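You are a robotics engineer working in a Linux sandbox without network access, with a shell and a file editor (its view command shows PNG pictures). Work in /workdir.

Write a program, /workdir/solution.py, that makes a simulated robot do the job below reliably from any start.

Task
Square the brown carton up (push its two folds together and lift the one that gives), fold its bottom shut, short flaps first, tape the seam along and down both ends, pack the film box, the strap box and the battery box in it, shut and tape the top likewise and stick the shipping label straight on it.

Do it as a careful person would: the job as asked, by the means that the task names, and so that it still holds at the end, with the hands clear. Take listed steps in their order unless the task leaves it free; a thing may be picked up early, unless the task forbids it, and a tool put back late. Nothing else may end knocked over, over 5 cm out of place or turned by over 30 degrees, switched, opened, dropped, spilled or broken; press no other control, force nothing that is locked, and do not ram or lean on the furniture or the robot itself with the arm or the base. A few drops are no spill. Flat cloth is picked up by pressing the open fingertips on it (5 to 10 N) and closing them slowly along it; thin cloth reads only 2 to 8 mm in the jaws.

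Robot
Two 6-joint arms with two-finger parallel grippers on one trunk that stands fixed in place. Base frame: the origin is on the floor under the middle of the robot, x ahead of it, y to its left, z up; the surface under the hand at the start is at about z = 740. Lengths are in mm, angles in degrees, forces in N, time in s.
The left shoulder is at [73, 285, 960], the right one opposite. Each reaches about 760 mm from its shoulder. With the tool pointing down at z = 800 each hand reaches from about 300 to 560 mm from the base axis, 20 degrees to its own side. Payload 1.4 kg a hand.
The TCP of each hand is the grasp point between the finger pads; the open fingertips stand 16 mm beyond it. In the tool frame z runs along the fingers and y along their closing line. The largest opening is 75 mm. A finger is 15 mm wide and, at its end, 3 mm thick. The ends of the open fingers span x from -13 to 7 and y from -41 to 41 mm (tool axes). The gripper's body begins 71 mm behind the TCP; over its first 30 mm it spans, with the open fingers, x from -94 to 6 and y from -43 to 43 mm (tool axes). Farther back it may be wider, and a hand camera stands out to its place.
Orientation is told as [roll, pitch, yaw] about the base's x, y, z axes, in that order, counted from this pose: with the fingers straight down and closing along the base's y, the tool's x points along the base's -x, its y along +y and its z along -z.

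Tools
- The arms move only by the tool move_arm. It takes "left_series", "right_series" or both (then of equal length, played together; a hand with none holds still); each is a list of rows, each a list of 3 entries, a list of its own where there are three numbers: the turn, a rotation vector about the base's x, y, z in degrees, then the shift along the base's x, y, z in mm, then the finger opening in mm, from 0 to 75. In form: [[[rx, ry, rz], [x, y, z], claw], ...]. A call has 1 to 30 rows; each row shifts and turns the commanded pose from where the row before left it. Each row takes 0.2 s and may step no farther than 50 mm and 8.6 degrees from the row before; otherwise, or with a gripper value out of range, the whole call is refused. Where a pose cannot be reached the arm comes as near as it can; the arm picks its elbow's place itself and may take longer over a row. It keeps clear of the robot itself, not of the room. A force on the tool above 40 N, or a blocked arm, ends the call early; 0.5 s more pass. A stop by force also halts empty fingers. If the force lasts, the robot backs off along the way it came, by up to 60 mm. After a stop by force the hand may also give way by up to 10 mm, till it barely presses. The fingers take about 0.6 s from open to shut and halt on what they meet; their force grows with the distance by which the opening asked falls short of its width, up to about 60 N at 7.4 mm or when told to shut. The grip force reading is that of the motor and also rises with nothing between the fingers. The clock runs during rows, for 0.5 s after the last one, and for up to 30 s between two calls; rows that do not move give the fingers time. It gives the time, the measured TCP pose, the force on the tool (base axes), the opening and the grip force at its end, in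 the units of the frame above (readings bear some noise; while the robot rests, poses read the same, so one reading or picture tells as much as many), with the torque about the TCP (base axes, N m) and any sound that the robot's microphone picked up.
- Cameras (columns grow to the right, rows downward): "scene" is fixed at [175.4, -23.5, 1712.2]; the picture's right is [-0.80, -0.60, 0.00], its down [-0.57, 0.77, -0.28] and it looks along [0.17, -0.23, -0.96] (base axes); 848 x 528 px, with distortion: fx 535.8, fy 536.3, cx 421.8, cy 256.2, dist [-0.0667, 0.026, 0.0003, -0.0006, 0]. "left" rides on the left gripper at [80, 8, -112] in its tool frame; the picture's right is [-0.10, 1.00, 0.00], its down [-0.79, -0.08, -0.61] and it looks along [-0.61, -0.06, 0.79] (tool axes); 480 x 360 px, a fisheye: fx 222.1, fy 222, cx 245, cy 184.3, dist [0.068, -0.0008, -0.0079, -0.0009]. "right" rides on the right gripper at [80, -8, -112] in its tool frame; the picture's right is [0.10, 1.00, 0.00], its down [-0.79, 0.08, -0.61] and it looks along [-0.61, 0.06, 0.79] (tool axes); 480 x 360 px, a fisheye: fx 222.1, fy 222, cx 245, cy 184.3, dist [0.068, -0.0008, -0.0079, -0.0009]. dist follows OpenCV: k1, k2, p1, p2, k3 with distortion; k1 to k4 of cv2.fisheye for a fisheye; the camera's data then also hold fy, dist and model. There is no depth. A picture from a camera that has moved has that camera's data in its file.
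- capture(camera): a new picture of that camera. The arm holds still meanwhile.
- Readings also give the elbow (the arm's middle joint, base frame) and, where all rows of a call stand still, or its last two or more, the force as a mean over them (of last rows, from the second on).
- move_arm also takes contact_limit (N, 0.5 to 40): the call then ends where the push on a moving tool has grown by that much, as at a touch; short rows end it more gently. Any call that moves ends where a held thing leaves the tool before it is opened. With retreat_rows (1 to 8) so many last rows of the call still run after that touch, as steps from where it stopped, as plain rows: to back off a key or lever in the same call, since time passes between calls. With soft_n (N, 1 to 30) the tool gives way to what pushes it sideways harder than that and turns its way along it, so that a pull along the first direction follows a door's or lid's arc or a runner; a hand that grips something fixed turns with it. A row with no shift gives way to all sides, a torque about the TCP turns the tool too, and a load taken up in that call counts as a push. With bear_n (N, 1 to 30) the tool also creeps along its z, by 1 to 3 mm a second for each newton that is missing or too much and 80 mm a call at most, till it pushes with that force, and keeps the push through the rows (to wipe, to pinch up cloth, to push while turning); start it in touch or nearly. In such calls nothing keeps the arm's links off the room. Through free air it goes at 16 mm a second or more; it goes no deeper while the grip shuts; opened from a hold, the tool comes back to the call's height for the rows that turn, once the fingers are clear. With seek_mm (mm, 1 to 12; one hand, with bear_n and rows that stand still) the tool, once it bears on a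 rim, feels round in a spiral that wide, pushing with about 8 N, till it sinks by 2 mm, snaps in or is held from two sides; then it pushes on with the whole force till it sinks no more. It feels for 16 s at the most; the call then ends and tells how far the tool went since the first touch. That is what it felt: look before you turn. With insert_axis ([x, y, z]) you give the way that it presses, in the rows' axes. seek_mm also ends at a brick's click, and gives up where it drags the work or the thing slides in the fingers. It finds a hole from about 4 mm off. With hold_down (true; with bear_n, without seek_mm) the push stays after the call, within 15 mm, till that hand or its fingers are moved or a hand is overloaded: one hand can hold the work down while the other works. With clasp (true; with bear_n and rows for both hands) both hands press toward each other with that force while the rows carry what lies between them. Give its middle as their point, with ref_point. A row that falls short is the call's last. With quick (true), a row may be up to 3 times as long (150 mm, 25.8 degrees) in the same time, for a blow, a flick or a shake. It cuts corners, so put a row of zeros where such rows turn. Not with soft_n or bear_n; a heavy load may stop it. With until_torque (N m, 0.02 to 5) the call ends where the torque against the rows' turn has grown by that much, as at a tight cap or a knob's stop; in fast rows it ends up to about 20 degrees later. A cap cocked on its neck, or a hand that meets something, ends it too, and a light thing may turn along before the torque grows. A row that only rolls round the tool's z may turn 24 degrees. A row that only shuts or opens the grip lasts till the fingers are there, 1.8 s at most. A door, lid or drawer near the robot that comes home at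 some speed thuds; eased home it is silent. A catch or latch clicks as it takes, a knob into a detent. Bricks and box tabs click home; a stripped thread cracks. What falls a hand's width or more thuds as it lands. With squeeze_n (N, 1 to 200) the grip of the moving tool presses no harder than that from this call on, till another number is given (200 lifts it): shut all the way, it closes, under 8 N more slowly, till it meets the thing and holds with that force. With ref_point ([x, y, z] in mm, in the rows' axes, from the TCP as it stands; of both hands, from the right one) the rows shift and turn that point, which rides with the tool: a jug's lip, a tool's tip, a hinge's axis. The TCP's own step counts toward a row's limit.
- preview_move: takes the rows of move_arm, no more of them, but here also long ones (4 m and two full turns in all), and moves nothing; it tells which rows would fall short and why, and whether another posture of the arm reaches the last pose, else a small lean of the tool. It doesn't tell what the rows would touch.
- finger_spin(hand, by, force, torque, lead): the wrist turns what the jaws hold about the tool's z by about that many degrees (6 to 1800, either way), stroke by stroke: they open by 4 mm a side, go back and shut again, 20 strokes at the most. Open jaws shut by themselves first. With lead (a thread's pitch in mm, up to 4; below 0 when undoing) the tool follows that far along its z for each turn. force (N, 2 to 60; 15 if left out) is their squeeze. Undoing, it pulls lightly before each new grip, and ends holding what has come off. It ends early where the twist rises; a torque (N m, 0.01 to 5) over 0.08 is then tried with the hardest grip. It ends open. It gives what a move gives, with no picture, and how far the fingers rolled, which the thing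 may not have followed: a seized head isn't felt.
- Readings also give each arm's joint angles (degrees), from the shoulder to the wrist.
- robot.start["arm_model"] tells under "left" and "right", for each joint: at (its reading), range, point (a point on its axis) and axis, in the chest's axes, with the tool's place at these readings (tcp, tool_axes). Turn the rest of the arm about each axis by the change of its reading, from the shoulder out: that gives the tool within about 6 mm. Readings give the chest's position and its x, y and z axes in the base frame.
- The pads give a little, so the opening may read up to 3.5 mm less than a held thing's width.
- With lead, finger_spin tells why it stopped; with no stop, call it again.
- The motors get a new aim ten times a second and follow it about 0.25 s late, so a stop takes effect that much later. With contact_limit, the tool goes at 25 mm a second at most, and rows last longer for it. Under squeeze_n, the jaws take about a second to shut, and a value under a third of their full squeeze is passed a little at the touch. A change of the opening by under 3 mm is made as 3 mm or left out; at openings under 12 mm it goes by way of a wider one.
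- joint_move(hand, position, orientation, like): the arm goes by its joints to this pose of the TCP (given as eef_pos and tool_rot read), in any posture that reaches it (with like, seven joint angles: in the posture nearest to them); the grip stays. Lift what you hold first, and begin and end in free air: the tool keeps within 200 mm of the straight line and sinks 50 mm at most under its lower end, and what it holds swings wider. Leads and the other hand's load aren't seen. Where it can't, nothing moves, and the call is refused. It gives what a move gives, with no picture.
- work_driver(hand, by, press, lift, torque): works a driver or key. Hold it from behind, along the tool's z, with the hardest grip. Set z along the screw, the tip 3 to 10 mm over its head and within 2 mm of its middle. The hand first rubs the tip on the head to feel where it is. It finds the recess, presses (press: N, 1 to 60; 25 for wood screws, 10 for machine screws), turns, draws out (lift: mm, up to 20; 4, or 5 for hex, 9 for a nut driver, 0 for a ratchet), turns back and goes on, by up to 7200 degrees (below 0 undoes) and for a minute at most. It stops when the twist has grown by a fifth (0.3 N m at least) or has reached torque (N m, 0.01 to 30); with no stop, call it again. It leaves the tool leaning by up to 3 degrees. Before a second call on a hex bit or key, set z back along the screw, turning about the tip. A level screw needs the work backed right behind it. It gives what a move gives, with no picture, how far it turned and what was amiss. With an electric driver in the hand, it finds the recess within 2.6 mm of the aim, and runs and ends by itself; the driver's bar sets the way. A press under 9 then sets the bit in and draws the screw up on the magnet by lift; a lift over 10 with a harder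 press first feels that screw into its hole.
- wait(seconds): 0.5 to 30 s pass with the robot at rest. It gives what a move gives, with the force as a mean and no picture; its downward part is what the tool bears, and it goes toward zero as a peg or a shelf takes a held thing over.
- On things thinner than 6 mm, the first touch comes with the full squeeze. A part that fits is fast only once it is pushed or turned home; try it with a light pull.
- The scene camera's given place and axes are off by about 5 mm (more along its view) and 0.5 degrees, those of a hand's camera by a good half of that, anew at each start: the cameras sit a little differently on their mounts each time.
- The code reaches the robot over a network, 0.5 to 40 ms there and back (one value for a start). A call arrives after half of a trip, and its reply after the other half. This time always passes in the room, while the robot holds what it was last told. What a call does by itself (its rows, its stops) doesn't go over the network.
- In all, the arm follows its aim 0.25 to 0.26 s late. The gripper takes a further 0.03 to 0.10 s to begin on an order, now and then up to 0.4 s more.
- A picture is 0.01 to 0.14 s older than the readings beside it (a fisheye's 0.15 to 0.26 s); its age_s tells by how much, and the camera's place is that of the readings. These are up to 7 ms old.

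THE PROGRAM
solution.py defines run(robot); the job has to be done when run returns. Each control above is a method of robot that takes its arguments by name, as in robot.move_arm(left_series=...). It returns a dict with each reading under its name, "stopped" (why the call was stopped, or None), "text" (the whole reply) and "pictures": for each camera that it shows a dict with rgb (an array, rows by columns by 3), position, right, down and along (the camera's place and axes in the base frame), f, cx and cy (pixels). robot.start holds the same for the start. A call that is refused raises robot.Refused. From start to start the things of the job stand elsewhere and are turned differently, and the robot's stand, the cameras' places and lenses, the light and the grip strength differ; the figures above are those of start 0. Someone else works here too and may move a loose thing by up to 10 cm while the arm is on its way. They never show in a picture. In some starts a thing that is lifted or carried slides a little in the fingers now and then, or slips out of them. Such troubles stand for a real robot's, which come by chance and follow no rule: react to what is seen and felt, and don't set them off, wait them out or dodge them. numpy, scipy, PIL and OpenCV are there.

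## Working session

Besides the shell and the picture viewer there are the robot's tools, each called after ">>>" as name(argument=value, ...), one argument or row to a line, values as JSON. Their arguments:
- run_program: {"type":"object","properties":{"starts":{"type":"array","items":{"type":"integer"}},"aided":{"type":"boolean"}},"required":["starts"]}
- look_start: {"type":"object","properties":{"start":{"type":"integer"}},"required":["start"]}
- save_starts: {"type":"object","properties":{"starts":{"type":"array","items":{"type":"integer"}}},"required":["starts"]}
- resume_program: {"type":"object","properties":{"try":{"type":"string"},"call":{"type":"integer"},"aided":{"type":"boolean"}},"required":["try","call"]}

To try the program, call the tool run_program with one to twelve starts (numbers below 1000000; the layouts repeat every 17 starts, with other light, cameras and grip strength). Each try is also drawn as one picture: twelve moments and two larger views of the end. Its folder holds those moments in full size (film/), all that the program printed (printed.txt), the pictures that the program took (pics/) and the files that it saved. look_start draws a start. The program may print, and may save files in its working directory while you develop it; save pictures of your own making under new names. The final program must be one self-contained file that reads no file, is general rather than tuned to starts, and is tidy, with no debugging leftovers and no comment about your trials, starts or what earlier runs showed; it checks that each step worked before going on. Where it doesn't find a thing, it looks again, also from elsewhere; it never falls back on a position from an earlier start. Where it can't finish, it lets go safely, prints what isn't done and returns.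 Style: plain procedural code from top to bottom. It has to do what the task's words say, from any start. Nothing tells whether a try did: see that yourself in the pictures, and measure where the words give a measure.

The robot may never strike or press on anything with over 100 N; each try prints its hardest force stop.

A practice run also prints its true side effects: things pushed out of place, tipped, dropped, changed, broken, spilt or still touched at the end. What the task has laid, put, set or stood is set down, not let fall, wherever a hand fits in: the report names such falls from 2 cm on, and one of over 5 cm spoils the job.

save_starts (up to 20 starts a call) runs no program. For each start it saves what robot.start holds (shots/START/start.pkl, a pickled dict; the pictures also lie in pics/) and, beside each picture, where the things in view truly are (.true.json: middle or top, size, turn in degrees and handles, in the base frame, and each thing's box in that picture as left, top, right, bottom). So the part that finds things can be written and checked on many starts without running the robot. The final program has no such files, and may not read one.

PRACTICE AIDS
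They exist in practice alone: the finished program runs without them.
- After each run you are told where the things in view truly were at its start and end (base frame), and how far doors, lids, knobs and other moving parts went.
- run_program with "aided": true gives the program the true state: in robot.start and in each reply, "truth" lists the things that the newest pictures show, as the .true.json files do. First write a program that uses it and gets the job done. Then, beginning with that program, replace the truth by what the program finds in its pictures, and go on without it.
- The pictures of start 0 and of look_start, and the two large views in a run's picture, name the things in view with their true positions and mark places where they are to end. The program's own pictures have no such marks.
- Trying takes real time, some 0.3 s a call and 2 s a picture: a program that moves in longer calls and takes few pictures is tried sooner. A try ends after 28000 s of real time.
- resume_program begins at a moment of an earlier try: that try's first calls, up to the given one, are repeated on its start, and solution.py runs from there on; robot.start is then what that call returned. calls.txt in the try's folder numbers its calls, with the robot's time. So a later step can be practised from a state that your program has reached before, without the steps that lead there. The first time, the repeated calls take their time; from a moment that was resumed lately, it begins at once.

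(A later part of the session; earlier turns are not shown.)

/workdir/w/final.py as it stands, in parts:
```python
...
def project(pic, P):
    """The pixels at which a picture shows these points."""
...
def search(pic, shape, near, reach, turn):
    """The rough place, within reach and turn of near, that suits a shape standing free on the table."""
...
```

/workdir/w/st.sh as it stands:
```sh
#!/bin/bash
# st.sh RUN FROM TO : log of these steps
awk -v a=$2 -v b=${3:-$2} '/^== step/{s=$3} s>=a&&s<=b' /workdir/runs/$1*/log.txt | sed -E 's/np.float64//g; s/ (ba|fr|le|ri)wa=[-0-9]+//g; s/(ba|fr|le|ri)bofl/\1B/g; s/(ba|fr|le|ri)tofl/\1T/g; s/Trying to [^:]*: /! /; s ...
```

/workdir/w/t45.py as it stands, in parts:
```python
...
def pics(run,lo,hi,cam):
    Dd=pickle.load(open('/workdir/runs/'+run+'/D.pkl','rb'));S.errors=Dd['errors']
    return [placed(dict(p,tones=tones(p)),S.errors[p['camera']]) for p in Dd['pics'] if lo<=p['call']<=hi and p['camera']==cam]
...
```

```bash
cd /workdir/w; sed -n 850,1250p job.py
```

```text
def stand_at(goal):
    if astray(goal):
        slide_to(goal, S.hinge - 45)
        see_standing()
        check(not astray(goal), 'it has not come along')


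def back_to_work_place():
    see_standing()
    stand_at(S.work)


def tilt_over(goal, height, nearer, depth):
    """Lifts the carton by a point at that height and nearer than its middle, so that it swings onto its far side,
    which is depth beyond the middle, and sets it down at the goal."""
    start, end = vec(*frame_of(S.carton)(-nearer, 0, 0)[:2], TABLE + height), vec(*goal[:2], TABLE + nearer + depth)
    top = TABLE + np.hypot(height, nearer + depth) + 15
    carry_clasped([(start, S.carton[2], 0), (vec(*start[:2], top), S.carton[2], 34),
                   (vec(*end[:2], top), 0, 60), (end + (5, 0, -2), 0, 70)], HALF_LENGTH, 11)
    S.carton = goal


def feel_stance():
    """Tells how the half-shut carton stands by how far a fingertip comes down in its middle."""
    see_carton({'lying': lying_carton(90, 55)})
    middle, R = frame_of(S.carton)(-35, 0, 0), rpy(0, -15, 20)
    approach(right=tip(middle + 965 * UP, R, claw=0))
    for z, stance in ((900, 'bottom up'), (878, 'on its side')):
        move(speed=10, rest=2, right=tip(middle + z * UP, R))
        show('right')  # DEV
        if lag('right')[2] > 9:
            break
    else:
        stance = 'upright'
    print('   stance', stance)  # DEV
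    move(speed=20, right=tip(middle + 965 * UP, R))
    if stance != 'on its side':
        S.carton, S.hinge = vec(*middle[:2], S.carton[2]), UPRIGHT if stance == 'upright' else BOTTOM_UP
        S.flaps = dict.fromkeys(S.flaps, 0 if stance == 'upright' else 90)
        see_standing()
    return stance


def lying_place():
    return vec(max(S.work[0] + 15, 430), S.work[1], 0)


def turn_over():
    """Tilts the carton onto its side, and from there onto its taped bottom."""
    for _ in range(5):
        stance = feel_stance()
        if stance == 'upright':
            S.height = 1010
            return stand_at(S.work)
        if stance == 'bottom up':
            stand_at(S.work)
            tilt_over(lying_place(), 129, 38, HALF_WIDTH)
        elif astray(lying_place()):
            slide_to(lying_place(), TABLE + 70)
        else:
            tilt_over(S.work, HALF_WIDTH, 21, 55)
    raise Trouble('it keeps falling back')


def work_place(wanted=(430, -180)):
    """Where, near the wanted place, the carton can stand and turn freely, with both hands reaching it."""
    def merit(place):
        ways = [('left', at_short_flap('left', place, -25, 55, 25)), ('left', at_short_flap('left', place, 22, -34, 8)),
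                ('left', at_long_flap(place, 1, 0)), ('right', at_roller(place, -150, -40, 108)),
                ('left', clasp('left', vec(*place[:2], 792), 0, 0, 50, 124))]
        reach = min(leeway(h, way) for h, way in ways)
        lying = frame_of(place, TABLE)(block(np.linspace(-125, 100, 6), (-HALF_LENGTH, HALF_LENGTH), (0,)))
        free = min(room(vec(*place[:2], TABLE)[None]) - 145, room(lying) - 20, 10)
        return min(free, reach) - np.hypot(*(place[:2] - wanted)) / 12

    on_table = [x for x in range(400, 451, 10) if S.edge + 90 < x < max(S.edge + 245, 401)]
    return max((vec(x, y, 0) for x in on_table for y in range(-180, -330, -10)), key=merit)


# ------------------------------------------------------------------ packing
def at_box(name, place, lean=0, off=0, roll=0, up=0, claw=None):
    """A hand across a box, its camera toward the box's yaw. With lean its fingers point away from there."""
    u = Rz(place[2])[:, 0]
    p = vec(*place[:2], TABLE + BOXES[name][1][2] - 3 + up) + off * u
    return at(p, turned(u * roll) @ frame(-UP * cos(lean) - u * sin(lean), x=u), claw=claw)


def access(h, name, place, *how):
    """The leeway of a hand at a box and on its way up from there."""
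    least = leeway(h, at_box(name, place, *how), name)
    if least < 3:
        return least - 50
    low = at_box(name, place, *how, 60)
    return min(least, *[leeway(h, at(*between(low, raised(h, low), t)), name) for t in (0, 0.25, 0.5)])


def packing_grip(name, place):
    """The right hand's best upright grip, as the carton needs it: its merit, the turn of the box's yaw, and how."""
    def merit(turn, how):
        return min(access('right', name, place + (0, 0, turn), *how), 30) - abs(how[2]) / 3

    hows = [(0, 22 * (name == 'battery box'), roll) for roll in (-12, 0, 12)]
    return max((merit(turn, how), turn, how) for turn in (0, 180) for how in hows)


def relay(name):
    """A hand, a grip and a free spot with which a box gets into the reach of the packing grip."""
    def ease(h, turn, lean, off, roll):
        free = min(access(h, name, place + (0, 0, turn), lean, off, roll), 25)
        return free - abs(lean) / 10 - off / 10 - abs(roll) / 3

    size, place = BOXES[name][1], S.things[name]
    outline = block(np.linspace(-0.5, 0.5, 5) * size[0], np.linspace(-0.5, 0.5, 3) * size[1], (0,))
    grid = product(range(int(max(S.edge + 60, 270)), int(S.edge + 330), 30), range(-480, 181, 30), range(0, 180, 30))
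    spots = [vec(x, y, yaw) for x, y, yaw in grid if 250 < np.hypot(x - 60, y + 300) < 545]
    spots = [(packing_grip(name, p)[0], p) for p in spots if room(frame_of(p, TABLE)(outline), handled=name) > 22]
    spots = sorted(spots, key=lambda t: -t[0])[:150]
    grips = list(product((0, 180), (-30, -15, 0, 15, 30, 40, 50), (0, size[0] / 2 - 18), (-20, -10, 0, 10, 20)))
    plans = []
    for h in HANDS:
        for taking, turn, lean, off, roll in sorted((ease(h, *how), *how) for how in grips)[-2:]:
            for (again, free), end in product(spots if taking > -20 else (), (0, 180)):
                goal = free + (0, 0, end)
                merit = min(taking + 5, again, access(h, name, goal, lean, off, 0), 25)
                plans.append((merit - np.linalg.norm((goal - place)[:2]) / 100, h, turn, (lean, off, roll), goal))
    return max(plans, key=lambda plan: plan[0], default=(-99, None, None, None, None))


def pick_box(h, name, turn, how):
    """Takes a box across its breadth. If a finger lands on the box, tries a little to either side.
    A box that stands on its edge is tipped flat first."""
    def way(up, aside=0, claw=None):
        place = S.things[name]
        return at_box(name, place + Rz(place[2]) @ vec(0, aside, turn), *how, up, claw)

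    breadth, height = BOXES[name][1][1:]
    look = at_box(name, S.things[name] + (0, 0, turn), min(how[0], 15), *how[1:], 70 + max(how[0], 0) / 2, 75)
    travel(**{h: eased(h, look)})
    check(still_there(h, name), 'the %s has moved' % name)
    for aside in (0, 8, -8):
        move(speed=15, rest=1, **{h: [way(35, aside), way(0, aside)]})
        if lag(h)[2] < 10:
            break
        show(h)  # DEV
    show(h)  # DEV
    grip(3, **{h: breadth - 12})
    if width(h) < breadth - 6:
        grip(3, **{h: height - 12})
        if holds(h, height - 5, height + 3):
            tipped = [at_box(name, S.things[name] + (0, 0, turn), *how[:2], roll, 3) for roll in (50, -50)]
            move(turn=4, rest=2, **{h: max(tipped, key=lambda w: leeway(h, w, name))})
            raise Trouble('the %s stood on its edge' % name)
    check(holds(h, breadth - 6, breadth + 6), 'the %s is not in the fingers' % name)
    S.load[h] = (1.5, vec(0, 0, 15))
    move(speed=15, rest=1, **{h: way(50)})
    show(h)  # DEV


def set_box_down(h, name, goal, lean, off, roll=0):
    def way(up):
        return at_box(name, goal, lean, off, roll, up)

    travel(**{h: way(50)})
    move(speed=12, **{h: way(10)})
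    S.load[h] = None
    move(speed=6, rest=1, **{h: way(0)})
    grip(2, **{h: 75})
    move(speed=20, **{h: way(60)})
    S.things[name] = goal


def berth(name):
    """A box's place in the carton and the height of its underside. The two long boxes lie side by side
    on the floor and the small one across them, all clear of the short flaps' sweep."""
    x, turn, floor = {'film box': (39, 90, 748), 'strap box': (-39, 90, 748), 'battery box': (-11, 0, 788)}[name]
    return vec(*frame_of(S.carton)(x, 0, 0)[:2], S.carton[2] + turn), floor


def put_in(name):
    """Lowers the held box between the flaps into its berth, and lets go once it is felt to be down."""
    size, W, Z = BOXES[name][1], frame_of(S.carton), Rz(S.carton[2])
    top = berth(name)[1] + size[2]
    if name == 'battery box':
        ways = [at(W(x, 2, z), Z @ DOWN) for x, z in ((-38, 975), (-38, 845), (-33, top + 10), (-33, top - 3))]
    else:
        side = 1 if name == 'film box' else -1
        stages = ((0, -12, 975, 0), (18, -12, 880, 6), (30, -8, 838, 10), (33, -3, 820, 10),
                  (33, -3, top + 15, 10), (33, -3, top + 3, 10))
        ways = [at(W(side * x, y, z), Z @ Ry(-side * roll) @ rpy(0, 0, 90)) for x, y, z, roll in stages]
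    ways[0] = eased('right', ways[0])
    approach(right=ways[0])
    move(speed=10, right=ways[1:-1])
    S.load['right'] = None
    move(speed=6, rest=1, right=ways[-1])
    show('right'); shot('in')  # DEV
    check(holds('right', size[1] - 6, size[1] + 6), 'the %s has slipped out' % name)
    check(lag('right')[2] < 16, 'the %s does not go down' % name)
    grip(2, right=size[1] + 8)
    move(speed=15, right=ways[-2::-1])


def is_packed(name):
    travel(right=eased('right', at(frame_of(S.carton)(0, -12, 1010), rpy(0, 0, S.carton[2] + 90))))
    pic, (place, floor) = glance('right'), berth(name)
    found, quality = locate(pic, box_shape(name, floor), place, 40, 18)
    versus(name, found, quality, pic); print('   berth', I(place))  # DEV
    return quality > 0.4


def fetch_box(names):
    """Takes whichever of these boxes is the handiest in the packing grip, and tells its name and how it was taken.
    A box that is out of that grip's reach is brought nearer first; a carton that is in the way is slid aside."""
    for _ in range(4):
        find(*names)
        (merit, turn, how), name = max((packing_grip(name, S.things[name]), name) for name in names)
        if merit >= 8:
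            print(' direct', name, round(merit), turn, how)  # DEV
            pick_box('right', name, turn, how)
            return name, turn, how
        (merit, h, turn, how, goal), name = max(((relay(name), name) for name in names), key=lambda plan: plan[0][0])
        print(' relay', name, round(merit), h, turn, how, goal)  # DEV
        aside = work_place((400, -320))
        if merit < 10 and astray(aside):
            stand_at(aside)
        else:
            check(merit > -15, 'the %s is out of reach' % name)
            pick_box(h, name, turn, how)
            set_box_down(h, name, goal, *how[:2])
    raise Trouble('no box can be brought into reach')


def pack(*names):
    see_standing()
    if not (S.fetched and is_packed(S.fetched)):
        name, turn, how = fetch_box([name for name in names if name in S.things])
        S.fetched = name
        try:
            put_in(name)
        except Trouble:
            if holds('right', BOXES[name][1][1] - 6, BOXES[name][1][1] + 6):
                set_box_down('right', name, S.things[name] + (0, 0, turn), *how)
            raise
    del S.things[S.fetched]
    S.fetched, S.work = None, work_place()


# ------------------------------------------------------------------ the label, and tidying up
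def at_label(place, z, roll, along, up, slope, claw=None):
    """The left fingers above and below a label that lies at place and height z, so far along it."""
    return tip(frame_of(place, z)(along, 0, up), rpy(0, slope - 90, place[2]) @ Rz(roll), claw=claw)


def label_goal():
    return vec(*frame_of(S.carton)(32, 0, 0)[:2], S.carton[2] - 90)


def fetch_label():
    """Pinches the end of the label that stands out of the feeder and peels it off.
    If the fingers feel the feeder's bar under it, they take it nearer its end."""
    def way(roll, slope, along, up, claw=None):
        return at_label(S.things['label'], FEEDER, roll, along, up, slope, claw)

    def merit(how):
        taking = [leeway('left', way(*how, along, up), 'label') for along, up in ((-42, 0), (-120, 45))]
        return min(*taking, leeway('left', at_label(label_goal(), LID, how[0], -38, 12, 20)), 15) - how[1] / 5

    find('label')
    how = max(((roll, slope) for roll in (90, -90) for slope in (15, 22, 30, 38)), key=merit)
    print('label', how, round(merit(how)))  # DEV
    travel(left=eased('left', way(how[0], 55, -76, 80, 40)))
    check(still_there('left', 'label'), 'the label has moved')
    move(speed=15, left=way(*how, -95, 45))
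    move(speed=10, left=[way(*how, -75, 6), way(*how, -42, 0)])
    for along in (-42, -49, -56):
        move(rest=2, left=way(*how, along, 0, 16))
        grip(3, left=0)
        show('left'); shot('label', 130, c=vec(*S.things['label'][:2], 815))  # DEV
        if width('left') < 2:
            break
    check(width('left') < 2, 'the fingers have caught the feeder')
    move(speed=8, left=[way(*how, -80, 10), way(*how, -120, 45)])
    move(speed=15, left=way(*how, -120, 140))
    show('left')  # DEV
    park()
    check(spot(take('scene'), 'label', 'face up', S.things['label'], 12, 6)[1] < 0.5, 'it is still on the feeder')
    S.label_roll = how[0]


def see_label(near, rise, slope):
    """Looks along the label from the right hand. Its left end is so high above the carton."""
    travel(right=eased('right', at(frame_of(S.carton)(32, -70, 1010), rpy(0, 0, S.carton[2] + 90), claw=75)))
    sheet = np.array([(x * cos(slope), y, UPRIGHT + rise - (x + 57) * sin(slope))
                      for x in (-57, 57) for y in (-38, 38)])
    pic = glance('right')
    place, quality = locate(pic, [('white', [sheet])], near, 40, 24)
    versus('label', place, quality, pic); print('   goal', I(near)); crop(pic, vec(*near[:2], 850), 130, 'lab', overlay(pic, [('white', [sheet])], place))  # DEV
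    check(quality > 0.3, 'the label is not to be seen')
    return place


def lay_label():
    """Lowers the label on the carton, pins its free end with the right hand and draws the left one off."""
    def way(along, up):
        return at_label(aim, LID, S.label_roll, along, up, 20)

    see_standing()
    aim = goal = label_goal()
    approach(left=way(-38, 65))
    seen = see_label(goal, 74, 20)
    if abs(goal[2] - seen[2]) > 3 or abs(goal[0] - seen[0]) > 6:
        aim = goal + (goal - seen) * (1, 0, 0.8)
    move(speed=6, rest=1, left=[way(-32, 35), way(-38, 12)])
    pin, R = frame_of(goal, LID)(35, 0, 0), rpy(0, -15, 20)
    travel(right=tip(pin + 40 * UP, R, claw=0))
    move(speed=8, rest=2, right=[tip(pin, R), tip(pin, R, -5 * UP)])
    S.label_roll, off = None, [way(-83, 20), way(-100, 85)]
    grip(3, left=14)
    move(speed=8, left=off[0])
    move(speed=20, left=off[1])
    show('right'); shot('laid', 130)  # DEV
    move(speed=12, right=[tip(pin, R), tip(pin + 40 * UP, R)])


def press_label():
    see_standing()
    place, R = see_label(label_goal(), 0, 0), rpy(0, -15, 20)
    travel(right=tip(frame_of(place, 890)(0, 0, 0), R, claw=0))
    for along, across in ((0, 0), (-42, 22), (-42, -22), (42, -22), (42, 22)):
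        p = frame_of(place, LID)(along, across, 0)
        move(speed=12, rest=1, right=[tip(p + 20 * UP, R), tip(p, R), tip(p, R, -5 * UP)])
        move(speed=12, right=[tip(p, R), tip(p + 20 * UP, R)])
    check((abs(see_label(place, 0, 0) - label_goal()) < (15, 40, 8)).all(), 'it lies askew')


def straighten_gun():
    shift_gun(S.gun_home)


# ------------------------------------------------------------------ the job
def shutting(end):
    return [('fold the short %s flaps' % end, fold_short_flaps),
            ('fold the far %s flap' % end, fold_long_flap, 'far', 1),
            ('fold the near %s flap' % end, fold_long_flap, 'near', -1),
            ('tape one end of the %s' % end, tape_end),
            ('turn the carton crosswise', turn_quarter, 0, HALF_WIDTH, 88),
            ('turn its other end to the tape gun', turn_quarter, 90, HALF_LENGTH, 54),
            ('tape the other end of the %s' % end, tape_end)]


STEPS = [('calibrate the cameras', survey),
         ('find the things', find_things),
         ('square the carton up', square_up),
         ('stand it bottom up', stand_up),
         *shutting('bottom'),
         ('turn the carton over', turn_over),
         ('pack the first long box', pack, 'film box', 'strap box'),
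         ('pack the second long box', pack, 'film box', 'strap box'),
         ('pack the battery box', pack, 'battery box'),
         ('slide the carton to where it can be shut', back_to_work_place),
         *shutting('top'),
         ('put the tape gun straight', straighten_gun),
         ('take the label', fetch_label),
         ('lay it on the carton', lay_label),
         ('press it down straight', press_label)]


def let_go():
    """Opens the hands that are down at the work, draws them back and parks the arms."""
    for _ in range(3):
        with suppress(Trouble, S.robot.Refused):
            for h in HANDS:
                S.load[h] = None
                if S.aim[h][0][2] < S.height - 5 and not (h == 'left' and S.label_roll):
                    move(rest=2, options=dict(squeeze_n=200), **{h: shifted(h, 0, min(width(h) + 20, 75))})
                    move(speed=15, **{h: eased(h, shifted(h, 15 * UP - 45 * S.aim[h][1][:, 2]))})
            return park()


def run(robot):
    start_arms(robot)
    S.teal, S.things, S.lies, S.glanced, S.carton = {}, {}, {}, {}, vec(430, -160, 0)
    S.fetched, S.label_roll, S.gun_astray = None, None, True
    for number, (what, step, *arguments) in enumerate(STEPS):
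        if skip(number): continue  # DEV
        for attempt in range(6):
            try:
                step(*arguments)
                break
            except (Trouble, robot.Refused) as trouble:
                print('Trying to %s: %s.' % (what, trouble))
                let_go()
                if D.once: return  # DEV
        else:
            print('Not done: %s.' % '; '.join(step[0] for step in STEPS[number:]))
            return
    park()
    if D.last < 26: return  # DEV
    print('The carton is packed, taped and labelled.')
```

```bash
cd /workdir/w; N=70 W=170 ./st.sh 112_start201 2; echo; echo ------; N=70 W=170 ./st.sh 112_start214 15 16; ls /workdir/tries | tail -15; cat t45.py; cat dbg.py
```

```text
== step 2 call 58 t 98.2
  scene [285 -109 2] q0.94 0  [274 -119 742] -89.0 0
squaring place [ 436.4 -120.     0. ]
 r tip[467 -191 753] err[5 4 7][1 -1 0] F[-11 0 13] w74.6
  scene [450 -119 0] q0.96 0  [437 -129 742] -91.0 0
 l tip[438 -4 750] err[2 -5 9][-1 -1 0] F[-6 4 6] w0.0
 r tip[436 -397 743] err[0 1 0][0 0 0] F[0 -2 3] w0.0
 l tip[410 -86 763] err[-25 -80 25][-14 -1 -8] F[-6 4 2] w0.0
 r tip[377 -230 784] err[-58 137 13][29 12 4] F[2 0 -3] w0.0
 l tip[426 -37 753] err[-9 -36 14][-7 0 -4] F[4 -6 1] w0.0
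 r tip[418 -282 855] err[-17 30 -12][6 4 2] F[0 -1 -4] w0.0
 r tip[436 -110 828] err[2 2 0][0 0 0] F[-4 -2 1] w49.7
    135  [442 11 742] -103.0 0
  scene [452 22 -12] q0.98 0  [442 11 742] -103.0 0
! it does not stay open.
  scene [452 22 -12] q0.98 0  [442 11 742] -103.0 0
squaring place [ 436.4 -120.     0. ]
 r tip[436 -195 753] err[0 1 6][0 0 -1] F[4 6 11] w74.6
  scene [438 -120 -1] q0.98 0  [427 -131 742] -91.0 0
 l tip[422 4 741] err[-3 3 0][0 1 1] F[-2 3 6] w0.0
 r tip[420 -397 743] err[-1 2 0][0 0 0] F[1 -2 2] w0.0
 l tip[419 -2 742] err[-6 5 4][0 1 0] F[-7 28 14] w0.0
 r tip[421 -355 772] err[0 13 1][3 -1 1] F[1 -27 0] w0.0
 l tip[421 3 741] err[-4 5 1][1 1 1] F[6 2 4] w0.0
 r tip[417 -301 865] err[-5 12 -3][3 1 1] F[1 -4 -1] w0.0
 r tip[432 -99 847] err[10 13 19][3 -2 0] F[-5 -3 6] w49.9
    135  [440 -114 742] -92.0 0
PARKLAG left [-1 -9 -10]
  scene [446 -109 -2] q0.93 95  [432 -118 742] -93.0 0

------
== step 15 call 567 t 1201.4
  right [464 -317 3] q0.68 standing  baB=90 baT=5 frB=90 frT=-6 leB=90 riB=90 [392 -316 792] 90.0 90
  left [464 -317 3] q0.68 standing  [392 -316 792] 90.0 90
clasp {'left': (-35, 45), 'right': (-25, 55)} [120 60] 8.5
  P [464 -317 801] 0 theta 180 mid [469 -312 792] grip [-8 -24] [-7 -2] Fy [10 -14]
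  P [441 -226 801] 0 theta 180 mid [452 -224 792] grip [-8 -22] [-8 0] Fy [3 -14]
  P [430 -180 801] 0 theta 180 mid [440 -181 792] grip [-8 -22] [-6 -1] Fy [2 -13]
    carried  baB=90 baT=5 frB=90 leB=90 riB=90 [364 -176 792] 85.0 90
  right [421 -182 -9] q0.68 standing  baT=5 frB=90 frT=-6 leB=90 riB=90 [364 -175 792] 86.0 90
  left [421 -182 -9] q0.68 standing  frT=-6 [364 -175 792] 86.0 90
== step 16 call 604 t 1278.0
  right [421 -184 -9] q0.68 standing  baB=90 baT=5 frB=90 frT=-6 leB=90 riB=90 [364 -175 792] 86.0 90
  left [421 -184 -9] q0.68 standing  frT=-6 [364 -175 792] 86.0 90
STOP row 18 (right hand): the force on the tool passed its limit at 44 N 
! an arm was stopped on its way.
  right [433 -178 -7] q0.70 standing  baB=90 baT=5 frB=90 frT=-6 leB=90 leT=1 riB=90 riT=1 [378 -164 792] 82.0 90
STOP row 19 (right hand): the force on the tool passed its limit at 44 N 
! an arm was stopped on its way.
  right [450 -176 -6] q0.68 standing  baB=90 baT=5 frB=90 frT=-6 leB=90 leT=1 riB=90 riT=1 [385 -162 792] 81.0 90
  left [460 -180 -13] q0.70 standing  frT=-6 riT=1 [385 -162 792] 81.0 90
 l tip[522 -31 849] err[44 41 50][1 -5 5] F[5 13 18] w73.8
 r tip[422 -327 802] err[-6 -43 4][-5 1 -3] F[-4 -14 11] w73.8
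    arc  baB=90 baT=5 frB=90 frT=-6 leB=90 leT=2 riB=90 riT=2 [406 -148 792] 73.0 90
 l tip[507 -40 821] err[33 39 17][4 -4 5] F[0 11 6] w21.0
 r tip[420 -308 806] err[-7 -31 2][-6 2 -4] F[-3 -8 0] w20.7
    short  baB=90 baT=5 frB=90 frT=-6 leB=90 leT=2 riB=90 riT=2 [404 -147 792] 73.0 90
! they do not go down far enough.
  right [426 -174 -15] q0.70 standing  baB=90 baT=6 frB=90 frT=-6 leB=90 leT=1 riB=90 riT=1 [376 -151 792] 75.0 90
STOP row 18 (right hand): the force on the tool passed its limit at 45 N 
! an arm was stopped on its way.
  right [435 -170 -21] q0.71 standing  baB=90 baT=6 frB=90 frT=-6 leB=90 leT=1 riB=90 riT=1 [386 -145 792] 73.0 90
STOP row 18 (right hand): the force on the tool passed its limit at 44 N 
! an arm was stopped on its way.
  right [451 -164 -16] q0.69 standing  baB=90 baT=6 frB=90 frT=-6 leB=90 leT=1 riB=90 riT=1 [398 -133 792] 70.0 90
  left [469 -166 -23] q0.72 standing  frT=-6 riT=1 [398 -133 792] 70.0 90
 l tip[533 -5 809] err[28 58 10][5 -1 4] F[12 7 8] w73.5
 r tip[407 -300 798] err[-12 -37 -1][-5 2 -3] F[-3 -11 10] w74.1
    arc  baB=90 frB=90 frT=-6 leB=90 leT=2 riB=90 riT=2 [412 -118 792] 69.0 90
 l tip[525 -25 807] err[24 44 3][6 -2 4] F[-4 14 3] w21.6
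 r tip[406 -281 804] err[-14 -25 0][-5 3 -3] F[-4 -7 0] w19.2
    short  baB=90 baT=6 frB=90 frT=-6 leB=90 leT=2 riB=90 riT=2 [409 -119 792] 68.0 90
! they do not go down far enough.
Not done: fold the short top flaps; fold the far top flap; fold the near top flap; tape one end of the top; turn the carton crosswise; turn its other end to the tape gun;
END t 1566.8 calls 742
import pickle,numpy as np,cv2,glob,sys
from job import *
from vs import tones
def pics(run,lo,hi,cam):
    Dd=pickle.load(open('/workdir/runs/'+run+'/D.pkl','rb'));S.errors=Dd['errors']
    return [placed(dict(p,tones=tones(p)),S.errors[p['camera']]) for p in Dd['pics'] if lo<=p['call']<=hi and p['camera']==cam]
if __name__=='__main__':
    a=pics('106_start108',331,380,'right')[1];b=pics('106_start100',402,420,'left')[0]
    ims=[overlay(a,box_shape('strap box',748),vec(391,-205,89)),overlay(b,box_shape('film box',TABLE),vec(690,59,26))]
    P=frame_of(vec(391,-205,89),788)(block(range(-40,41,20),range(-18,19,12),(0,)))
    print(sample(a['tones'],project(a,P)[None])[0].round(2).tolist());print(a['teal'],a['call'])
    print(sample(a['rgb'],project(a,P)[None])[0].tolist())
    cv2.imwrite('a.png',cv2.resize(np.hstack(ims),None,fx=1.4,fy=1.4))
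"""development hooks: logging against the truth, pictures, saved states for resuming"""
from see import *
import pickle,os,sys,time
np.set_printoptions(precision=1,suppress=True,linewidth=200)
ST='/workdir/w/st3/';os.makedirs(ST,exist_ok=True)
class D: once=False;first=0;last=99;calls=0;k=0;truth={};dry=False;shots=True;robot=None;key=None;pics=[]
def I(a): return '['+' '.join(str(int(round(x))) for x in a)+']'
class Counted:
    def __init__(s,r): s.r=r;s.start=r.start;s.Refused=r.Refused
    def __getattr__(s,n):
        def call(**k):
            D.calls+=1;r=getattr(s.r,n)(**k)
            if n=='capture' and 'truth' in r: D.truth={t['name']:t for t in r['truth']}
            return r
        return call
def begin(job,robot,last=99,shots=True,once=False):
    D.once=once
    sys.stdout=open('log.txt','w',buffering=1)
    D.first,D.last,D.calls,D.k,D.state,D.shots,D.pics=0,last,0,0,None,shots,[];S.keep=lambda p:D.pics.append({k:v for k,v in p.items() if k!='tones'}|dict(truth=D.truth,call=D.calls,teal=S.teal[p['camera']]))
    r=robot.start
    if r['time']>0:
        key=np.array([r['time'],r['left_eef_pos'][0],r['right_eef_pos'][1]])
        d,_,f=min((np.abs((np.array([float(x) for x in f[:-4].split('_')])-key)*[2,1,1]).max(),-os.path.getmtime(ST+f),f) for f in os.listdir(ST))
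        assert d<3,('no state',d)
        D.first,D.calls,D.state=pickle.load(open(ST+f,'rb'))
    try: job.run(Counted(robot))
    finally:
        if not D.dry: pickle.dump(dict(pics=D.pics,errors=S.errors),open('D.pkl','wb'))
        print('END t',S.reply['time'],'calls',D.calls)
def skip(n):
    if n<D.first or n>D.last+1: return True
    if n==D.first and D.state:
        S.__dict__.update(D.state);S.lies={k:'face up' for k in SHAPES}|S.lies
    r=S.reply
    if not D.dry: pickle.dump((n,D.calls,{k:v for k,v in S.__dict__.items() if k not in('robot','reply','keep')}),open(ST+'%s_%s_%s.pkl'%(r['time'],r['left_eef_pos'][0],r['right_eef_pos'][1]),'wb'))
    print('== step',n,'call',D.calls,'t',r['time']);return n>D.last
def show(*hs):
    for h in hs or HANDS:
        p,R=pose(h);a=S.aim[h]
        print(f" {h[0]} tip{I(p+16*R[:,2])} err{I(p+16*R[:,2]-a[0]-16*a[1][:,2])}{I(turn_of(R@a[1].T))} F{I(S.reply[h+'_wrist_force'])} w{width(h)}")
def crop(pic,c,r,name,im=None):
    u,v=project(pic,c);k=int(r*pic['f']/np.linalg.norm(c-pic['position']))
    im=cv2.getRectSubPix(np.ascontiguousarray(pic['rgb'][:,:,::-1]) if im is None else im,(2*k,2*k),(float(u),float(v)))
    D.k+=1;cv2.imwrite(f's{D.k:02d}_{name}.png',cv2.resize(im,(400,400),interpolation=cv2.INTER_CUBIC))
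def ang():
    s=''
    for n,t in sorted(D.truth.items()):
        if 'now' in t and abs(t['now'])>1: s+=' '+''.join(w[:2] for w in n.split()[2:])+f"={t['now']:.0f}"
    t=D.truth.get('brown carton');return s+(f" {I(t['centre'])} {t['yaw']} {t['tilt']}" if t else '')
def shot(name,r=250,cam='scene',c=None):
    if D.dry or not D.shots: return
    pic=take(cam);print('   ',name,ang())
    if cam=='scene': crop(pic,vec(*S.carton[:2],850) if c is None else c,r,name)
    else: D.k+=1;cv2.imwrite(f's{D.k:02d}_{name}.png',cv2.resize(pic['rgb'][:,:,::-1],(400,300),interpolation=cv2.INTER_AREA))
def overlay(pic,shape,place,im=None,col=(0,255,255)):
    im=pic['rgb'][:,:,::-1].copy() if im is None else im
    for c,solids in shape:
        for s in solids: cv2.polylines(im,[cv2.convexHull((project(pic,frame_of(place)(s))*16).astype(np.int32))],True,col,1,cv2.LINE_AA,4)
    return im
def versus(name,place,quality,pic,key=None,shapes=None):
    if place is None: print('  see',name,'nothing');return
    t=D.truth.get({'label':'shipping label','tape gun':'red tape gun'}.get(name,name))
    if name=='carton':
        tr=ang()
        if D.shots and key!=0: crop(pic,vec(*place[:2],850),250,'see',overlay(pic,shapes[key],place))
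    else: tr=f"true {I(t.get('centre',t.get('top')))} {t['yaw']}" if t else ''
    print(f"  see {name} {pic['camera']} {I(place)} q{quality:.2f} {key if key is not None else ''}",tr)

def pivot(stage):
    if D.dry or not D.shots: return
    take('scene');t=D.truth.get('brown carton');w=D.truth.get('brown carton back wall');o=''
    if t and w:
        a,b=vec(*t['centre']),vec(*w['centre']);u=unit(b-a);v=np.cross(u,Rz(stage[1])[:,1]);v=-v
        o=f"theta {atan(u[2],-u[0]):.0f} mid {I((a+b)/2)} grip "+' '.join(I([(fingertips(h)-(a+b)/2)@k for k in (u,v)]) for h in HANDS)
    print('  P',I(stage[0]),stage[2],o,'Fy',I([S.reply[h+'_wrist_force'][1] for h in HANDS]))

def rel(tag):
    if D.dry or not D.shots: return
    pic=take('scene');t=D.truth.get('red tape gun');p,R=pose('right')
    print(' ',tag,'w',width('right'),'gf',S.reply['right_grasp_force'],I(p),t and (I(t['centre']),t['yaw'],t.get('tilt')),'F',I(S.reply['right_wrist_force']),S.heard[-2:])
    crop(pic,p-vec(0,0,80),250,tag)ls: cannot access '/workdir/tries': No such file or directory
```

```bash
cd /workdir/runs/112_start201; ls | head -40; ls film | head -20; sed -n 1,30p log.txt | cut -c1-170; sed -n 58,90p calls.txt | cut -c1-200
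```

```text
D.pkl
calls.txt
film
film.png
log.txt
pics
printed.txt
s01_135.png
s02_135.png
s03_see.png
s04_see.png
s05_stand.png
s06_see.png
s07_see.png
s08_arc.png
s09_short.png
s10_see.png
s11_down.png
s12_see.png
s13_down.png
s14_see.png
s15_hold.png
s16_taped.png
s17_taped.png
s18_see.png
s19_spun.png
s20_see.png
s21_see.png
s22_spun.png
s23_see.png
s24_see.png
s25_taped.png
s26_see.png
s27_see.png
s28_carried.png
s29_see.png
s30_carried.png
s31_see.png
s32_see.png
s33_see.png
00_0s.png
01_196s.png
02_497s.png
03_622s.png
04_741s.png
05_810s.png
06_827s.png
07_888s.png
08_903s.png
09_917s.png
10_938s.png
11_938s.png
== step 0 call 0 t 0.0
  see carton scene [287 -119 0] q0.94 0  [274 -119 742] -89.0 0
  see carton scene [281 -119 2] q0.95 0  [274 -119 742] -89.0 0
  see carton scene [281 -119 2] q0.95 0  [274 -119 742] -89.0 0
calibration [ 286.1 -107.8    2.1  166.4  861.3 -762.8  435.2] 0.24834240101301808
== step 1 call 52 t 85.0
  see label scene [435 277 -25] q0.87  true [428 264 815] -116.0
  see tape gun scene [378 -502 12] q0.44  
  see film box scene [437 56 -26] q0.82  true [427 43 759] -26.0
  see strap box scene [286 108 79] q0.94  true [277 97 760] -101.0
  see battery box scene [272 275 -7] q0.77  true [266 263 755] 172.0
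  see tape gun left [377 -488 12] q0.67  
== step 2 call 58 t 98.2
  see carton scene [285 -109 2] q0.94 0  [274 -119 742] -89.0 0
squaring place [ 436.4 -120.     0. ]
 r tip[467 -191 753] err[5 4 7][1 -1 0] F[-11 0 13] w74.6
  see carton scene [450 -119 0] q0.96 0  [437 -129 742] -91.0 0
 l tip[438 -4 750] err[2 -5 9][-1 -1 0] F[-6 4 6] w0.0
 r tip[436 -397 743] err[0 1 0][0 0 0] F[0 -2 3] w0.0
 l tip[410 -86 763] err[-25 -80 25][-14 -1 -8] F[-6 4 2] w0.0
 r tip[377 -230 784] err[-58 137 13][29 12 4] F[2 0 -3] w0.0
 l tip[426 -37 753] err[-9 -36 14][-7 0 -4] F[4 -6 1] w0.0
 r tip[418 -282 855] err[-17 30 -12][6 4 2] F[0 -1 -4] w0.0
 r tip[436 -110 828] err[2 2 0][0 0 0] F[-4 -2 1] w49.7
    135  bawa=178 lewa=2 [442 11 742] -103.0 0
  see carton scene [452 22 -12] q0.98 0  [442 11 742] -103.0 0
Trying to square the carton up: it does not stay open.
  see carton scene [452 22 -12] q0.98 0  [442 11 742] -103.0 0
squaring place [ 436.4 -120.     0. ]
 r tip[436 -195 753] err[0 1 6][0 0 -1] F[4 6 11] w74.6
58 98.2 s move_arm
59 100.7 s capture
60 105.2 s move_arm
61 107.8 s move_arm
62 107.8 s capture
63 110.0 s move_arm
64 113.4 s move_arm
65 114.8 s move_arm
66 116.5 s move_arm
67 120.7 s move_arm
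68 120.7 s capture
69 127.8 s move_arm
70 130.6 s move_arm
71 130.6 s capture
72 132.0 s move_arm
73 134.0 s move_arm
74 135.5 s move_arm
75 137.1 s move_arm
76 138.8 s move_arm
77 140.6 s move_arm
78 142.4 s move_arm
79 144.5 s move_arm
80 146.3 s move_arm
81 149.2 s move_arm
82 152.6 s move_arm
83 155.1 s move_arm
84 157.2 s move_arm
85 162.8 s move_arm
86 167.3 s move_arm
87 170.3 s move_arm
88 195.8 s wait
89 195.9 s capture
90 201.9 s move_arm
```

```bash
cd /workdir/w; cat > t60.py <<'E'
from t45 import *
ps=pics('112_start201',58,90,'scene')
print([p['call'] for p in ps])
ims=[]
for p in ps[:4]:
    u,v=project(p,vec(430,-80,750)); im=p['rgb'][:,:,::-1]
    ims.append(cv2.resize(cv2.getRectSubPix(np.ascontiguousarray(im),(380,380),(float(u),float(v))),(600,600),interpolation=cv2.INTER_CUBIC))
cv2.imwrite('a.png',np.vstack([np.hstack(ims[:2]),np.hstack(ims[2:4])]))
E
python3 t60.py
```

```text
[59, 62, 68, 71, 89]
```

View /workdir/w/a.png

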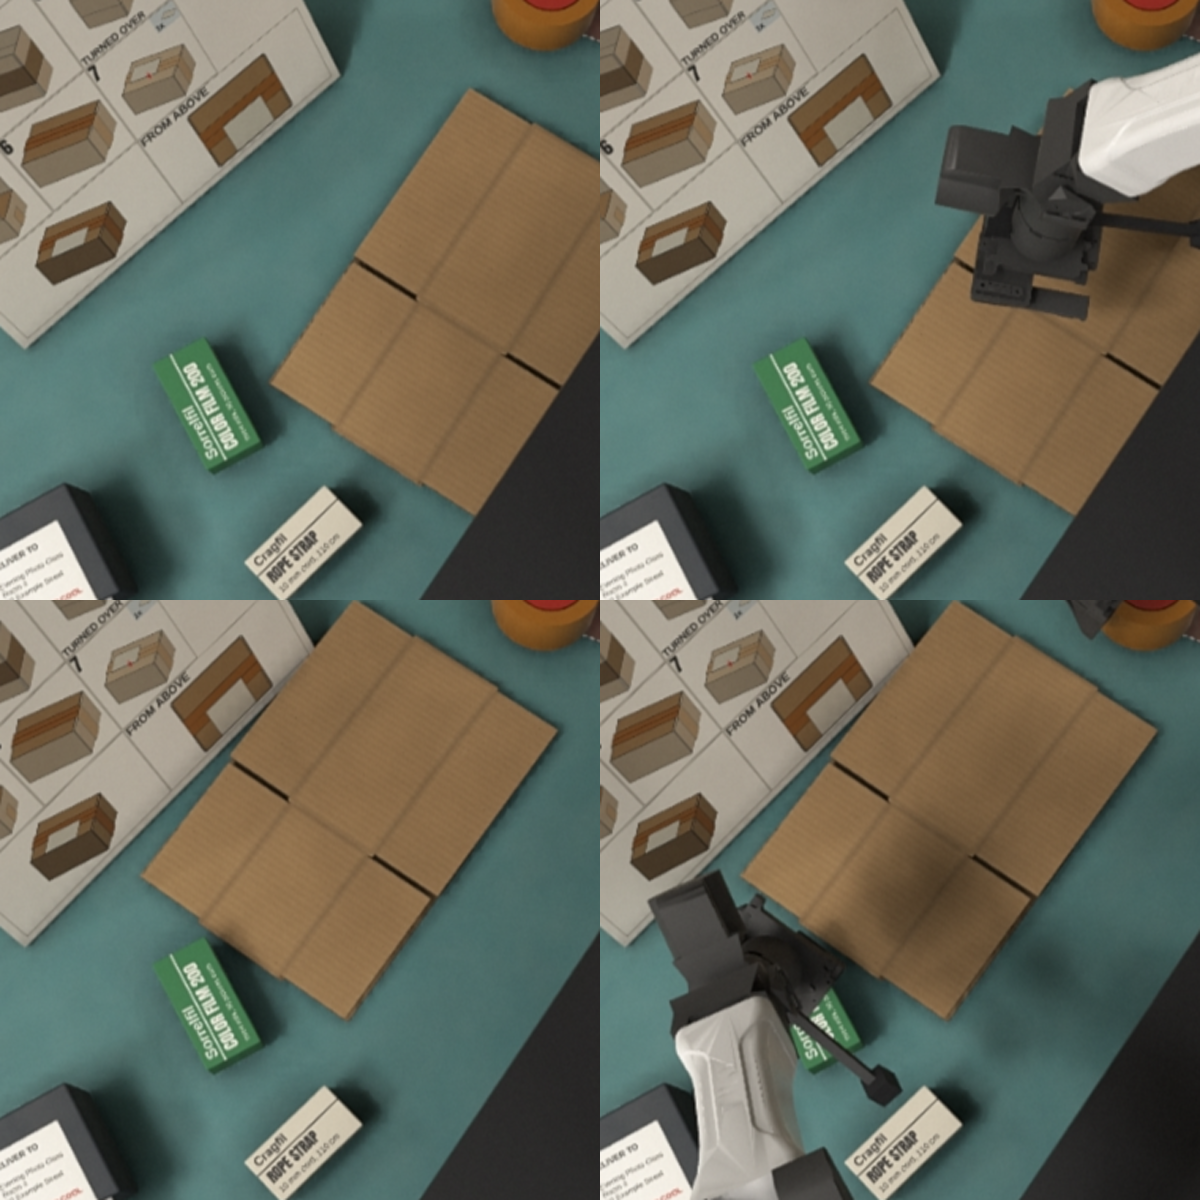

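```bash
cd /workdir/runs; python3 - <<'E'
import glob,re
for f in sorted(glob.glob('1[01]*/log.txt')+glob.glob('09*/log.txt')):
    t=open(f).read()
    m=re.search(r'== step 2 .*?(?:== step 3|\Z)',t,re.S)
    if not m: continue
    L=m.group(0).split('\n')
    ls=[i for i,l in enumerate(L) if l.startswith(' l tip')]
    if not ls: continue
    i=ls[0]
    g=lambda l: re.search(r'err(\[.*?\])',l).group(1)
    sq=[l for l in L if l.startswith('squaring')][0][15:]
    try: print(f[:13],int(re.search(r'start(\d+)',f).group(1))%17,sq,[g(L[i+k]) for k in range(4)])
    except Exception as e: print(f,e)
E
```

```text
092_start34/log.txt 'NoneType' object has no attribute 'group'
092_start35/l 1 [ 445. -280.  -20.] ['[2 0 3]', '[-6 3 -1]', '[-6 -1 8]', '[-6 14 -5]']
092_start36/l 2 [ 445. -260.  -10.] ['[2 1 2]', '[0 1 0]', '[-2 -2 4]', '[-6 15 -5]']
092_start37/l 3 [ 445. -170.    0.] ['[-6 6 0]', '[-3 1 -3]', '[-6 3 5]', '[-11 14 -6]']
092_start38/l 4 [ 445. -100.    5.] ['[-5 4 -3]', '[-2 0 -1]', '[-6 5 1]', '[-12 15 -1]']
094_start51/log.txt 'NoneType' object has no attribute 'group'
094_start52/l 1 [ 445. -280.   -5.] ['[5 -2 3]', '[-1 0 0]', '[-2 -4 7]', '[-7 14 -3]']
094_start54/l 3 [ 445. -170.    0.] ['[0 2 0]', '[-1 2 -1]', '[-4 -1 3]', '[-6 13 -4]']
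094_start55/l 4 [ 445. -100.    5.] ['[-2 4 0]', '[-2 7 4]', '[-3 4 3]', '[-9 15 -3]']
097_start56/l 5 [ 445. -230.  -20.] ['[2 0 2]', '[1 0 -1]', '[-4 -4 4]', '[-4 10 -2]']
097_start57/l 6 [ 445. -220.   -5.] ['[1 1 1]', '[-1 2 -1]', '[-2 -1 3]', '[-7 15 -2]']
097_start58/l 7 [ 445. -120.    0.] ['[-2 5 -1]', '[-2 2 -1]', '[-4 5 3]', '[-5 15 -5]']
097_start68/log.txt 'NoneType' object has no attribute 'group'
097_start69/l 1 [ 445. -280.   -5.] ['[2 0 2]', '[0 1 1]', '[-3 -3 7]', '[-7 13 -5]']
097_start70/log.txt 'NoneType' object has no attribute 'group'
099_start59/l 8 [ 445. -150.    0.] ['[-3 6 -1]', '[-2 2 -3]', '[-5 6 3]', '[-10 16 -8]']
099_start60/l 9 [ 420. -120.    0.] ['[-3 5 -1]', '[-2 2 0]', '[-3 5 3]', '[-9 13 -5]']
099_start61/l 10 [ 445. -240.    0.] ['[2 1 3]', '[1 2 0]', '[1 -1 6]', '[-9 15 -6]']
099_start62/log.txt 'NoneType' object has no attribute 'group'
099_start63/log.txt 'NoneType' object has no attribute 'group'
099_start64/l 13 [ 445. -270.    0.] ['[3 0 3]', '[-3 -2 -1]', '[0 -3 7]', '[-10 16 -5]']
099_start65/l 14 [ 432. -140.    0.] ['[0 1 0]', '[-1 5 1]', '[-4 3 2]', '[0 9 -2]']
099_start66/l 15 [ 445. -140.    0.] ['[-1 0 0]', '[-1 1 -1]', '[-3 1 3]', '[-9 16 -5]']
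099_start67/l 16 [ 445. -120.    0.] ['[-1 2 0]', '[0 1 -1]', '[-2 1 4]', '[-12 15 -3]']
099_start73/l 5 [ 445. -230.  -20.] ['[1 2 0]', '[0 2 -1]', '[-1 1 4]', '[-8 14 -4]']
099_start74/l 6 [ 445. -230.    0.] ['[0 0 3]', '[0 0 0]', '[-3 -1 3]', '[-10 14 -5]']
099_start87/log.txt 'NoneType' object has no attribute 'group'
106_start100/ 15 [ 445. -140.    0.] ['[-2 3 0]', '[-1 3 0]', '[-3 4 4]', '[-15 17 -7]']
106_start101/ 16 [ 445. -120.    0.] ['[0 2 0]', '[1 2 0]', '[-1 1 4]', '[-16 15 -6]']
106_start102/log.txt 'NoneType' object has no attribute 'group'
106_start103/log.txt 'NoneType' object has no attribute 'group'
106_start104/log.txt 'NoneType' object has no attribute 'group'
106_start105/ 3 [ 445. -180.    0.] ['[0 4 -1]', '[0 4 -1]', '[-2 2 4]', '[-6 13 -3]']
106_start106/ 4 [ 445. -100.    5.] ['[-3 5 -2]', '[-1 4 -1]', '[-4 6 2]', '[-12 17 -4]']
106_start107/ 5 [ 445. -230.  -20.] ['[1 2 0]', '[0 0 -1]', '[-2 -2 4]', '[-6 13 -2]']
106_start108/ 6 [ 445. -230.    0.] ['[2 0 1]', '[-1 2 0]', '[-1 -2 4]', '[-10 11 -6]']
106_start109/ 7 [ 445. -120.    0.] ['[-2 3 0]', '[-1 2 -2]', '[-5 4 3]', '[-5 16 -3]']
106_start110/ 8 [ 445. -150.    0.] ['[-2 4 1]', '[0 1 -2]', '[-3 4 4]', '[-8 15 -5]']
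106_start111/ 9 [ 420. -120.   10.] ['[-1 4 0]', '[1 1 1]', '[-1 6 4]', '[-15 16 -4]']Traceback (most recent call last):
  File "<stdin>", line 11, in <module>
IndexError: list index out of range
```

```bash
cd /workdir/runs; for f in 112_*/log.txt 11[01]_*/log.txt; do echo -n "$f "; awk '/== step 2 /{p=1} /== step 3 /{p=0} p' $f | grep -E '^ [lr] tip' | awk '/^ l tip/{s=1} s' | head -4 | sed 's/.*err\(\[[^]]*\]\).*/\1/' | tr '\n' ' '; echo; done; cd ../w; ls; ls /workdir/shots | head -50
```

```text
112_start201/log.txt [2 -5 9] [0 1 0] [-25 -80 25] [-58 137 13] 
112_start206/log.txt [2 0 4] [-1 -1 0] [-3 -2 4] [-9 18 -9] 
112_start208/log.txt [-1 3 -1] [-2 6 2] [-3 5 3] [-13 15 -4] 
112_start209/log.txt [0 2 1] [0 1 -1] [-4 -3 3] [-6 14 -3] 
112_start211/log.txt [0 3 -2] [-1 3 -1] [-3 -1 2] [-5 13 -2] 
112_start212/log.txt [-2 5 0] [-2 3 -1] [-4 5 3] [-11 16 -7] 
112_start213/log.txt [4 0 2] [-1 1 0] [4 -1 5] [-10 7 -5] 
112_start214/log.txt [3 -1 5] [0 0 -1] [1 -1 5] [-9 14 -5] 
112_start215/log.txt [2 0 0] [-1 -1 1] [1 1 0] [0 -1 0] 
112_start216/log.txt [3 0 4] [1 -3 2] [1 1 1] [0 -2 0] 
112_start217/log.txt [2 0 4] [2 1 1] [-3 -4 6] [-8 13 -4] 
112_start218/log.txt [0 -3 5] [-2 3 0] [-5 -2 3] [-1 7 -3] 
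111_start102/log.txt [2 2 -1] [-1 2 7] 
111_start103/log.txt [-1 -3 -2] [1 -1 0] [1 -2 1] [1 2 5] 
111_start105/log.txt [2 2 0] [0 0 2] [-1 -1 7] 
111_start107/log.txt [1 2 -2] [2 1 13] 
111_start110/log.txt [1 2 0] [-1 1 7] 
111_start201/log.txt [1 2 -3] [-1 -1 -1] [1 -2 8] 
111_start206/log.txt [0 -2 -2] [-2 1 0] [1 2 11] 
111_start208/log.txt [0 -2 -4] [-4 2 3] 
M.pkl
__pycache__
a.png
b.png
build.py
clear.py
core.py
core_old.py
core_v1.py
core_v7.py
core_v8.py
dbg.py
dev.py
dry.py
dry2.py
dry4.sh
ed.py
edge.pkl
err.pkl
final.py
gun.pkl
hash0.txt
inside.pkl
job.py
job_v1.py
job_v2.py
job_v3.py
job_v4.py
job_v5.py
job_v6.py
job_v7.py
job_v8.py
kin.py
last.sh
laststart.pkl
lay.py
lg.sh
lib.py
lint.py
logs.sh
mk.sh
mont.py
prev.pkl
prev2.pkl
see.py
see_v5.py
see_v6.py
see_v7.py
see_v8.py
smoke.py
sol_tape1.py
sol_tape_ok.py
sol_v8.py
st
st.py
st.sh
st2
st3
stages.py
starts
stiff.pkl
sum.py
sum.sh
t1.py
t10.py
t11.py
t12.py
t13.py
t14.py
t15.py
t16.py
t17.py
t18.py
t19.py
t2.py
t20.py
t21.py
t22.py
t23.py
t24.py
t25.py
t26.py
t27.py
t28.py
t29.py
t3.py
t30.py
t31.py
t32.py
t33.py
t34.py
t35.py
t36.py
t37.py
t38.py
t39.py
t4.py
t40.py
t41.py
t42.py
t43.py
t44.py
t45.py
t46.py
t47.py
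t48.py
t5.py
t50.py
t51.py
t52.py
t6.py
t60.py
t7.py
t8.py
t9.py
tv.py
vc.py
vp.py
vs.py
vt.py
zoom.py
0
1
10
1000
1001
1002
1003
1004
1005
1006
1007
1008
1009
1010
1011
1012
1013
1014
1015
1016
1017
1018
1019
1020
1021
1022
1023
1024
1025
1026
1027
1028
1029
1030
1031
1032
1033
1034
1035
1036
1037
1038
11
12
13
14
15
16
2
3
```

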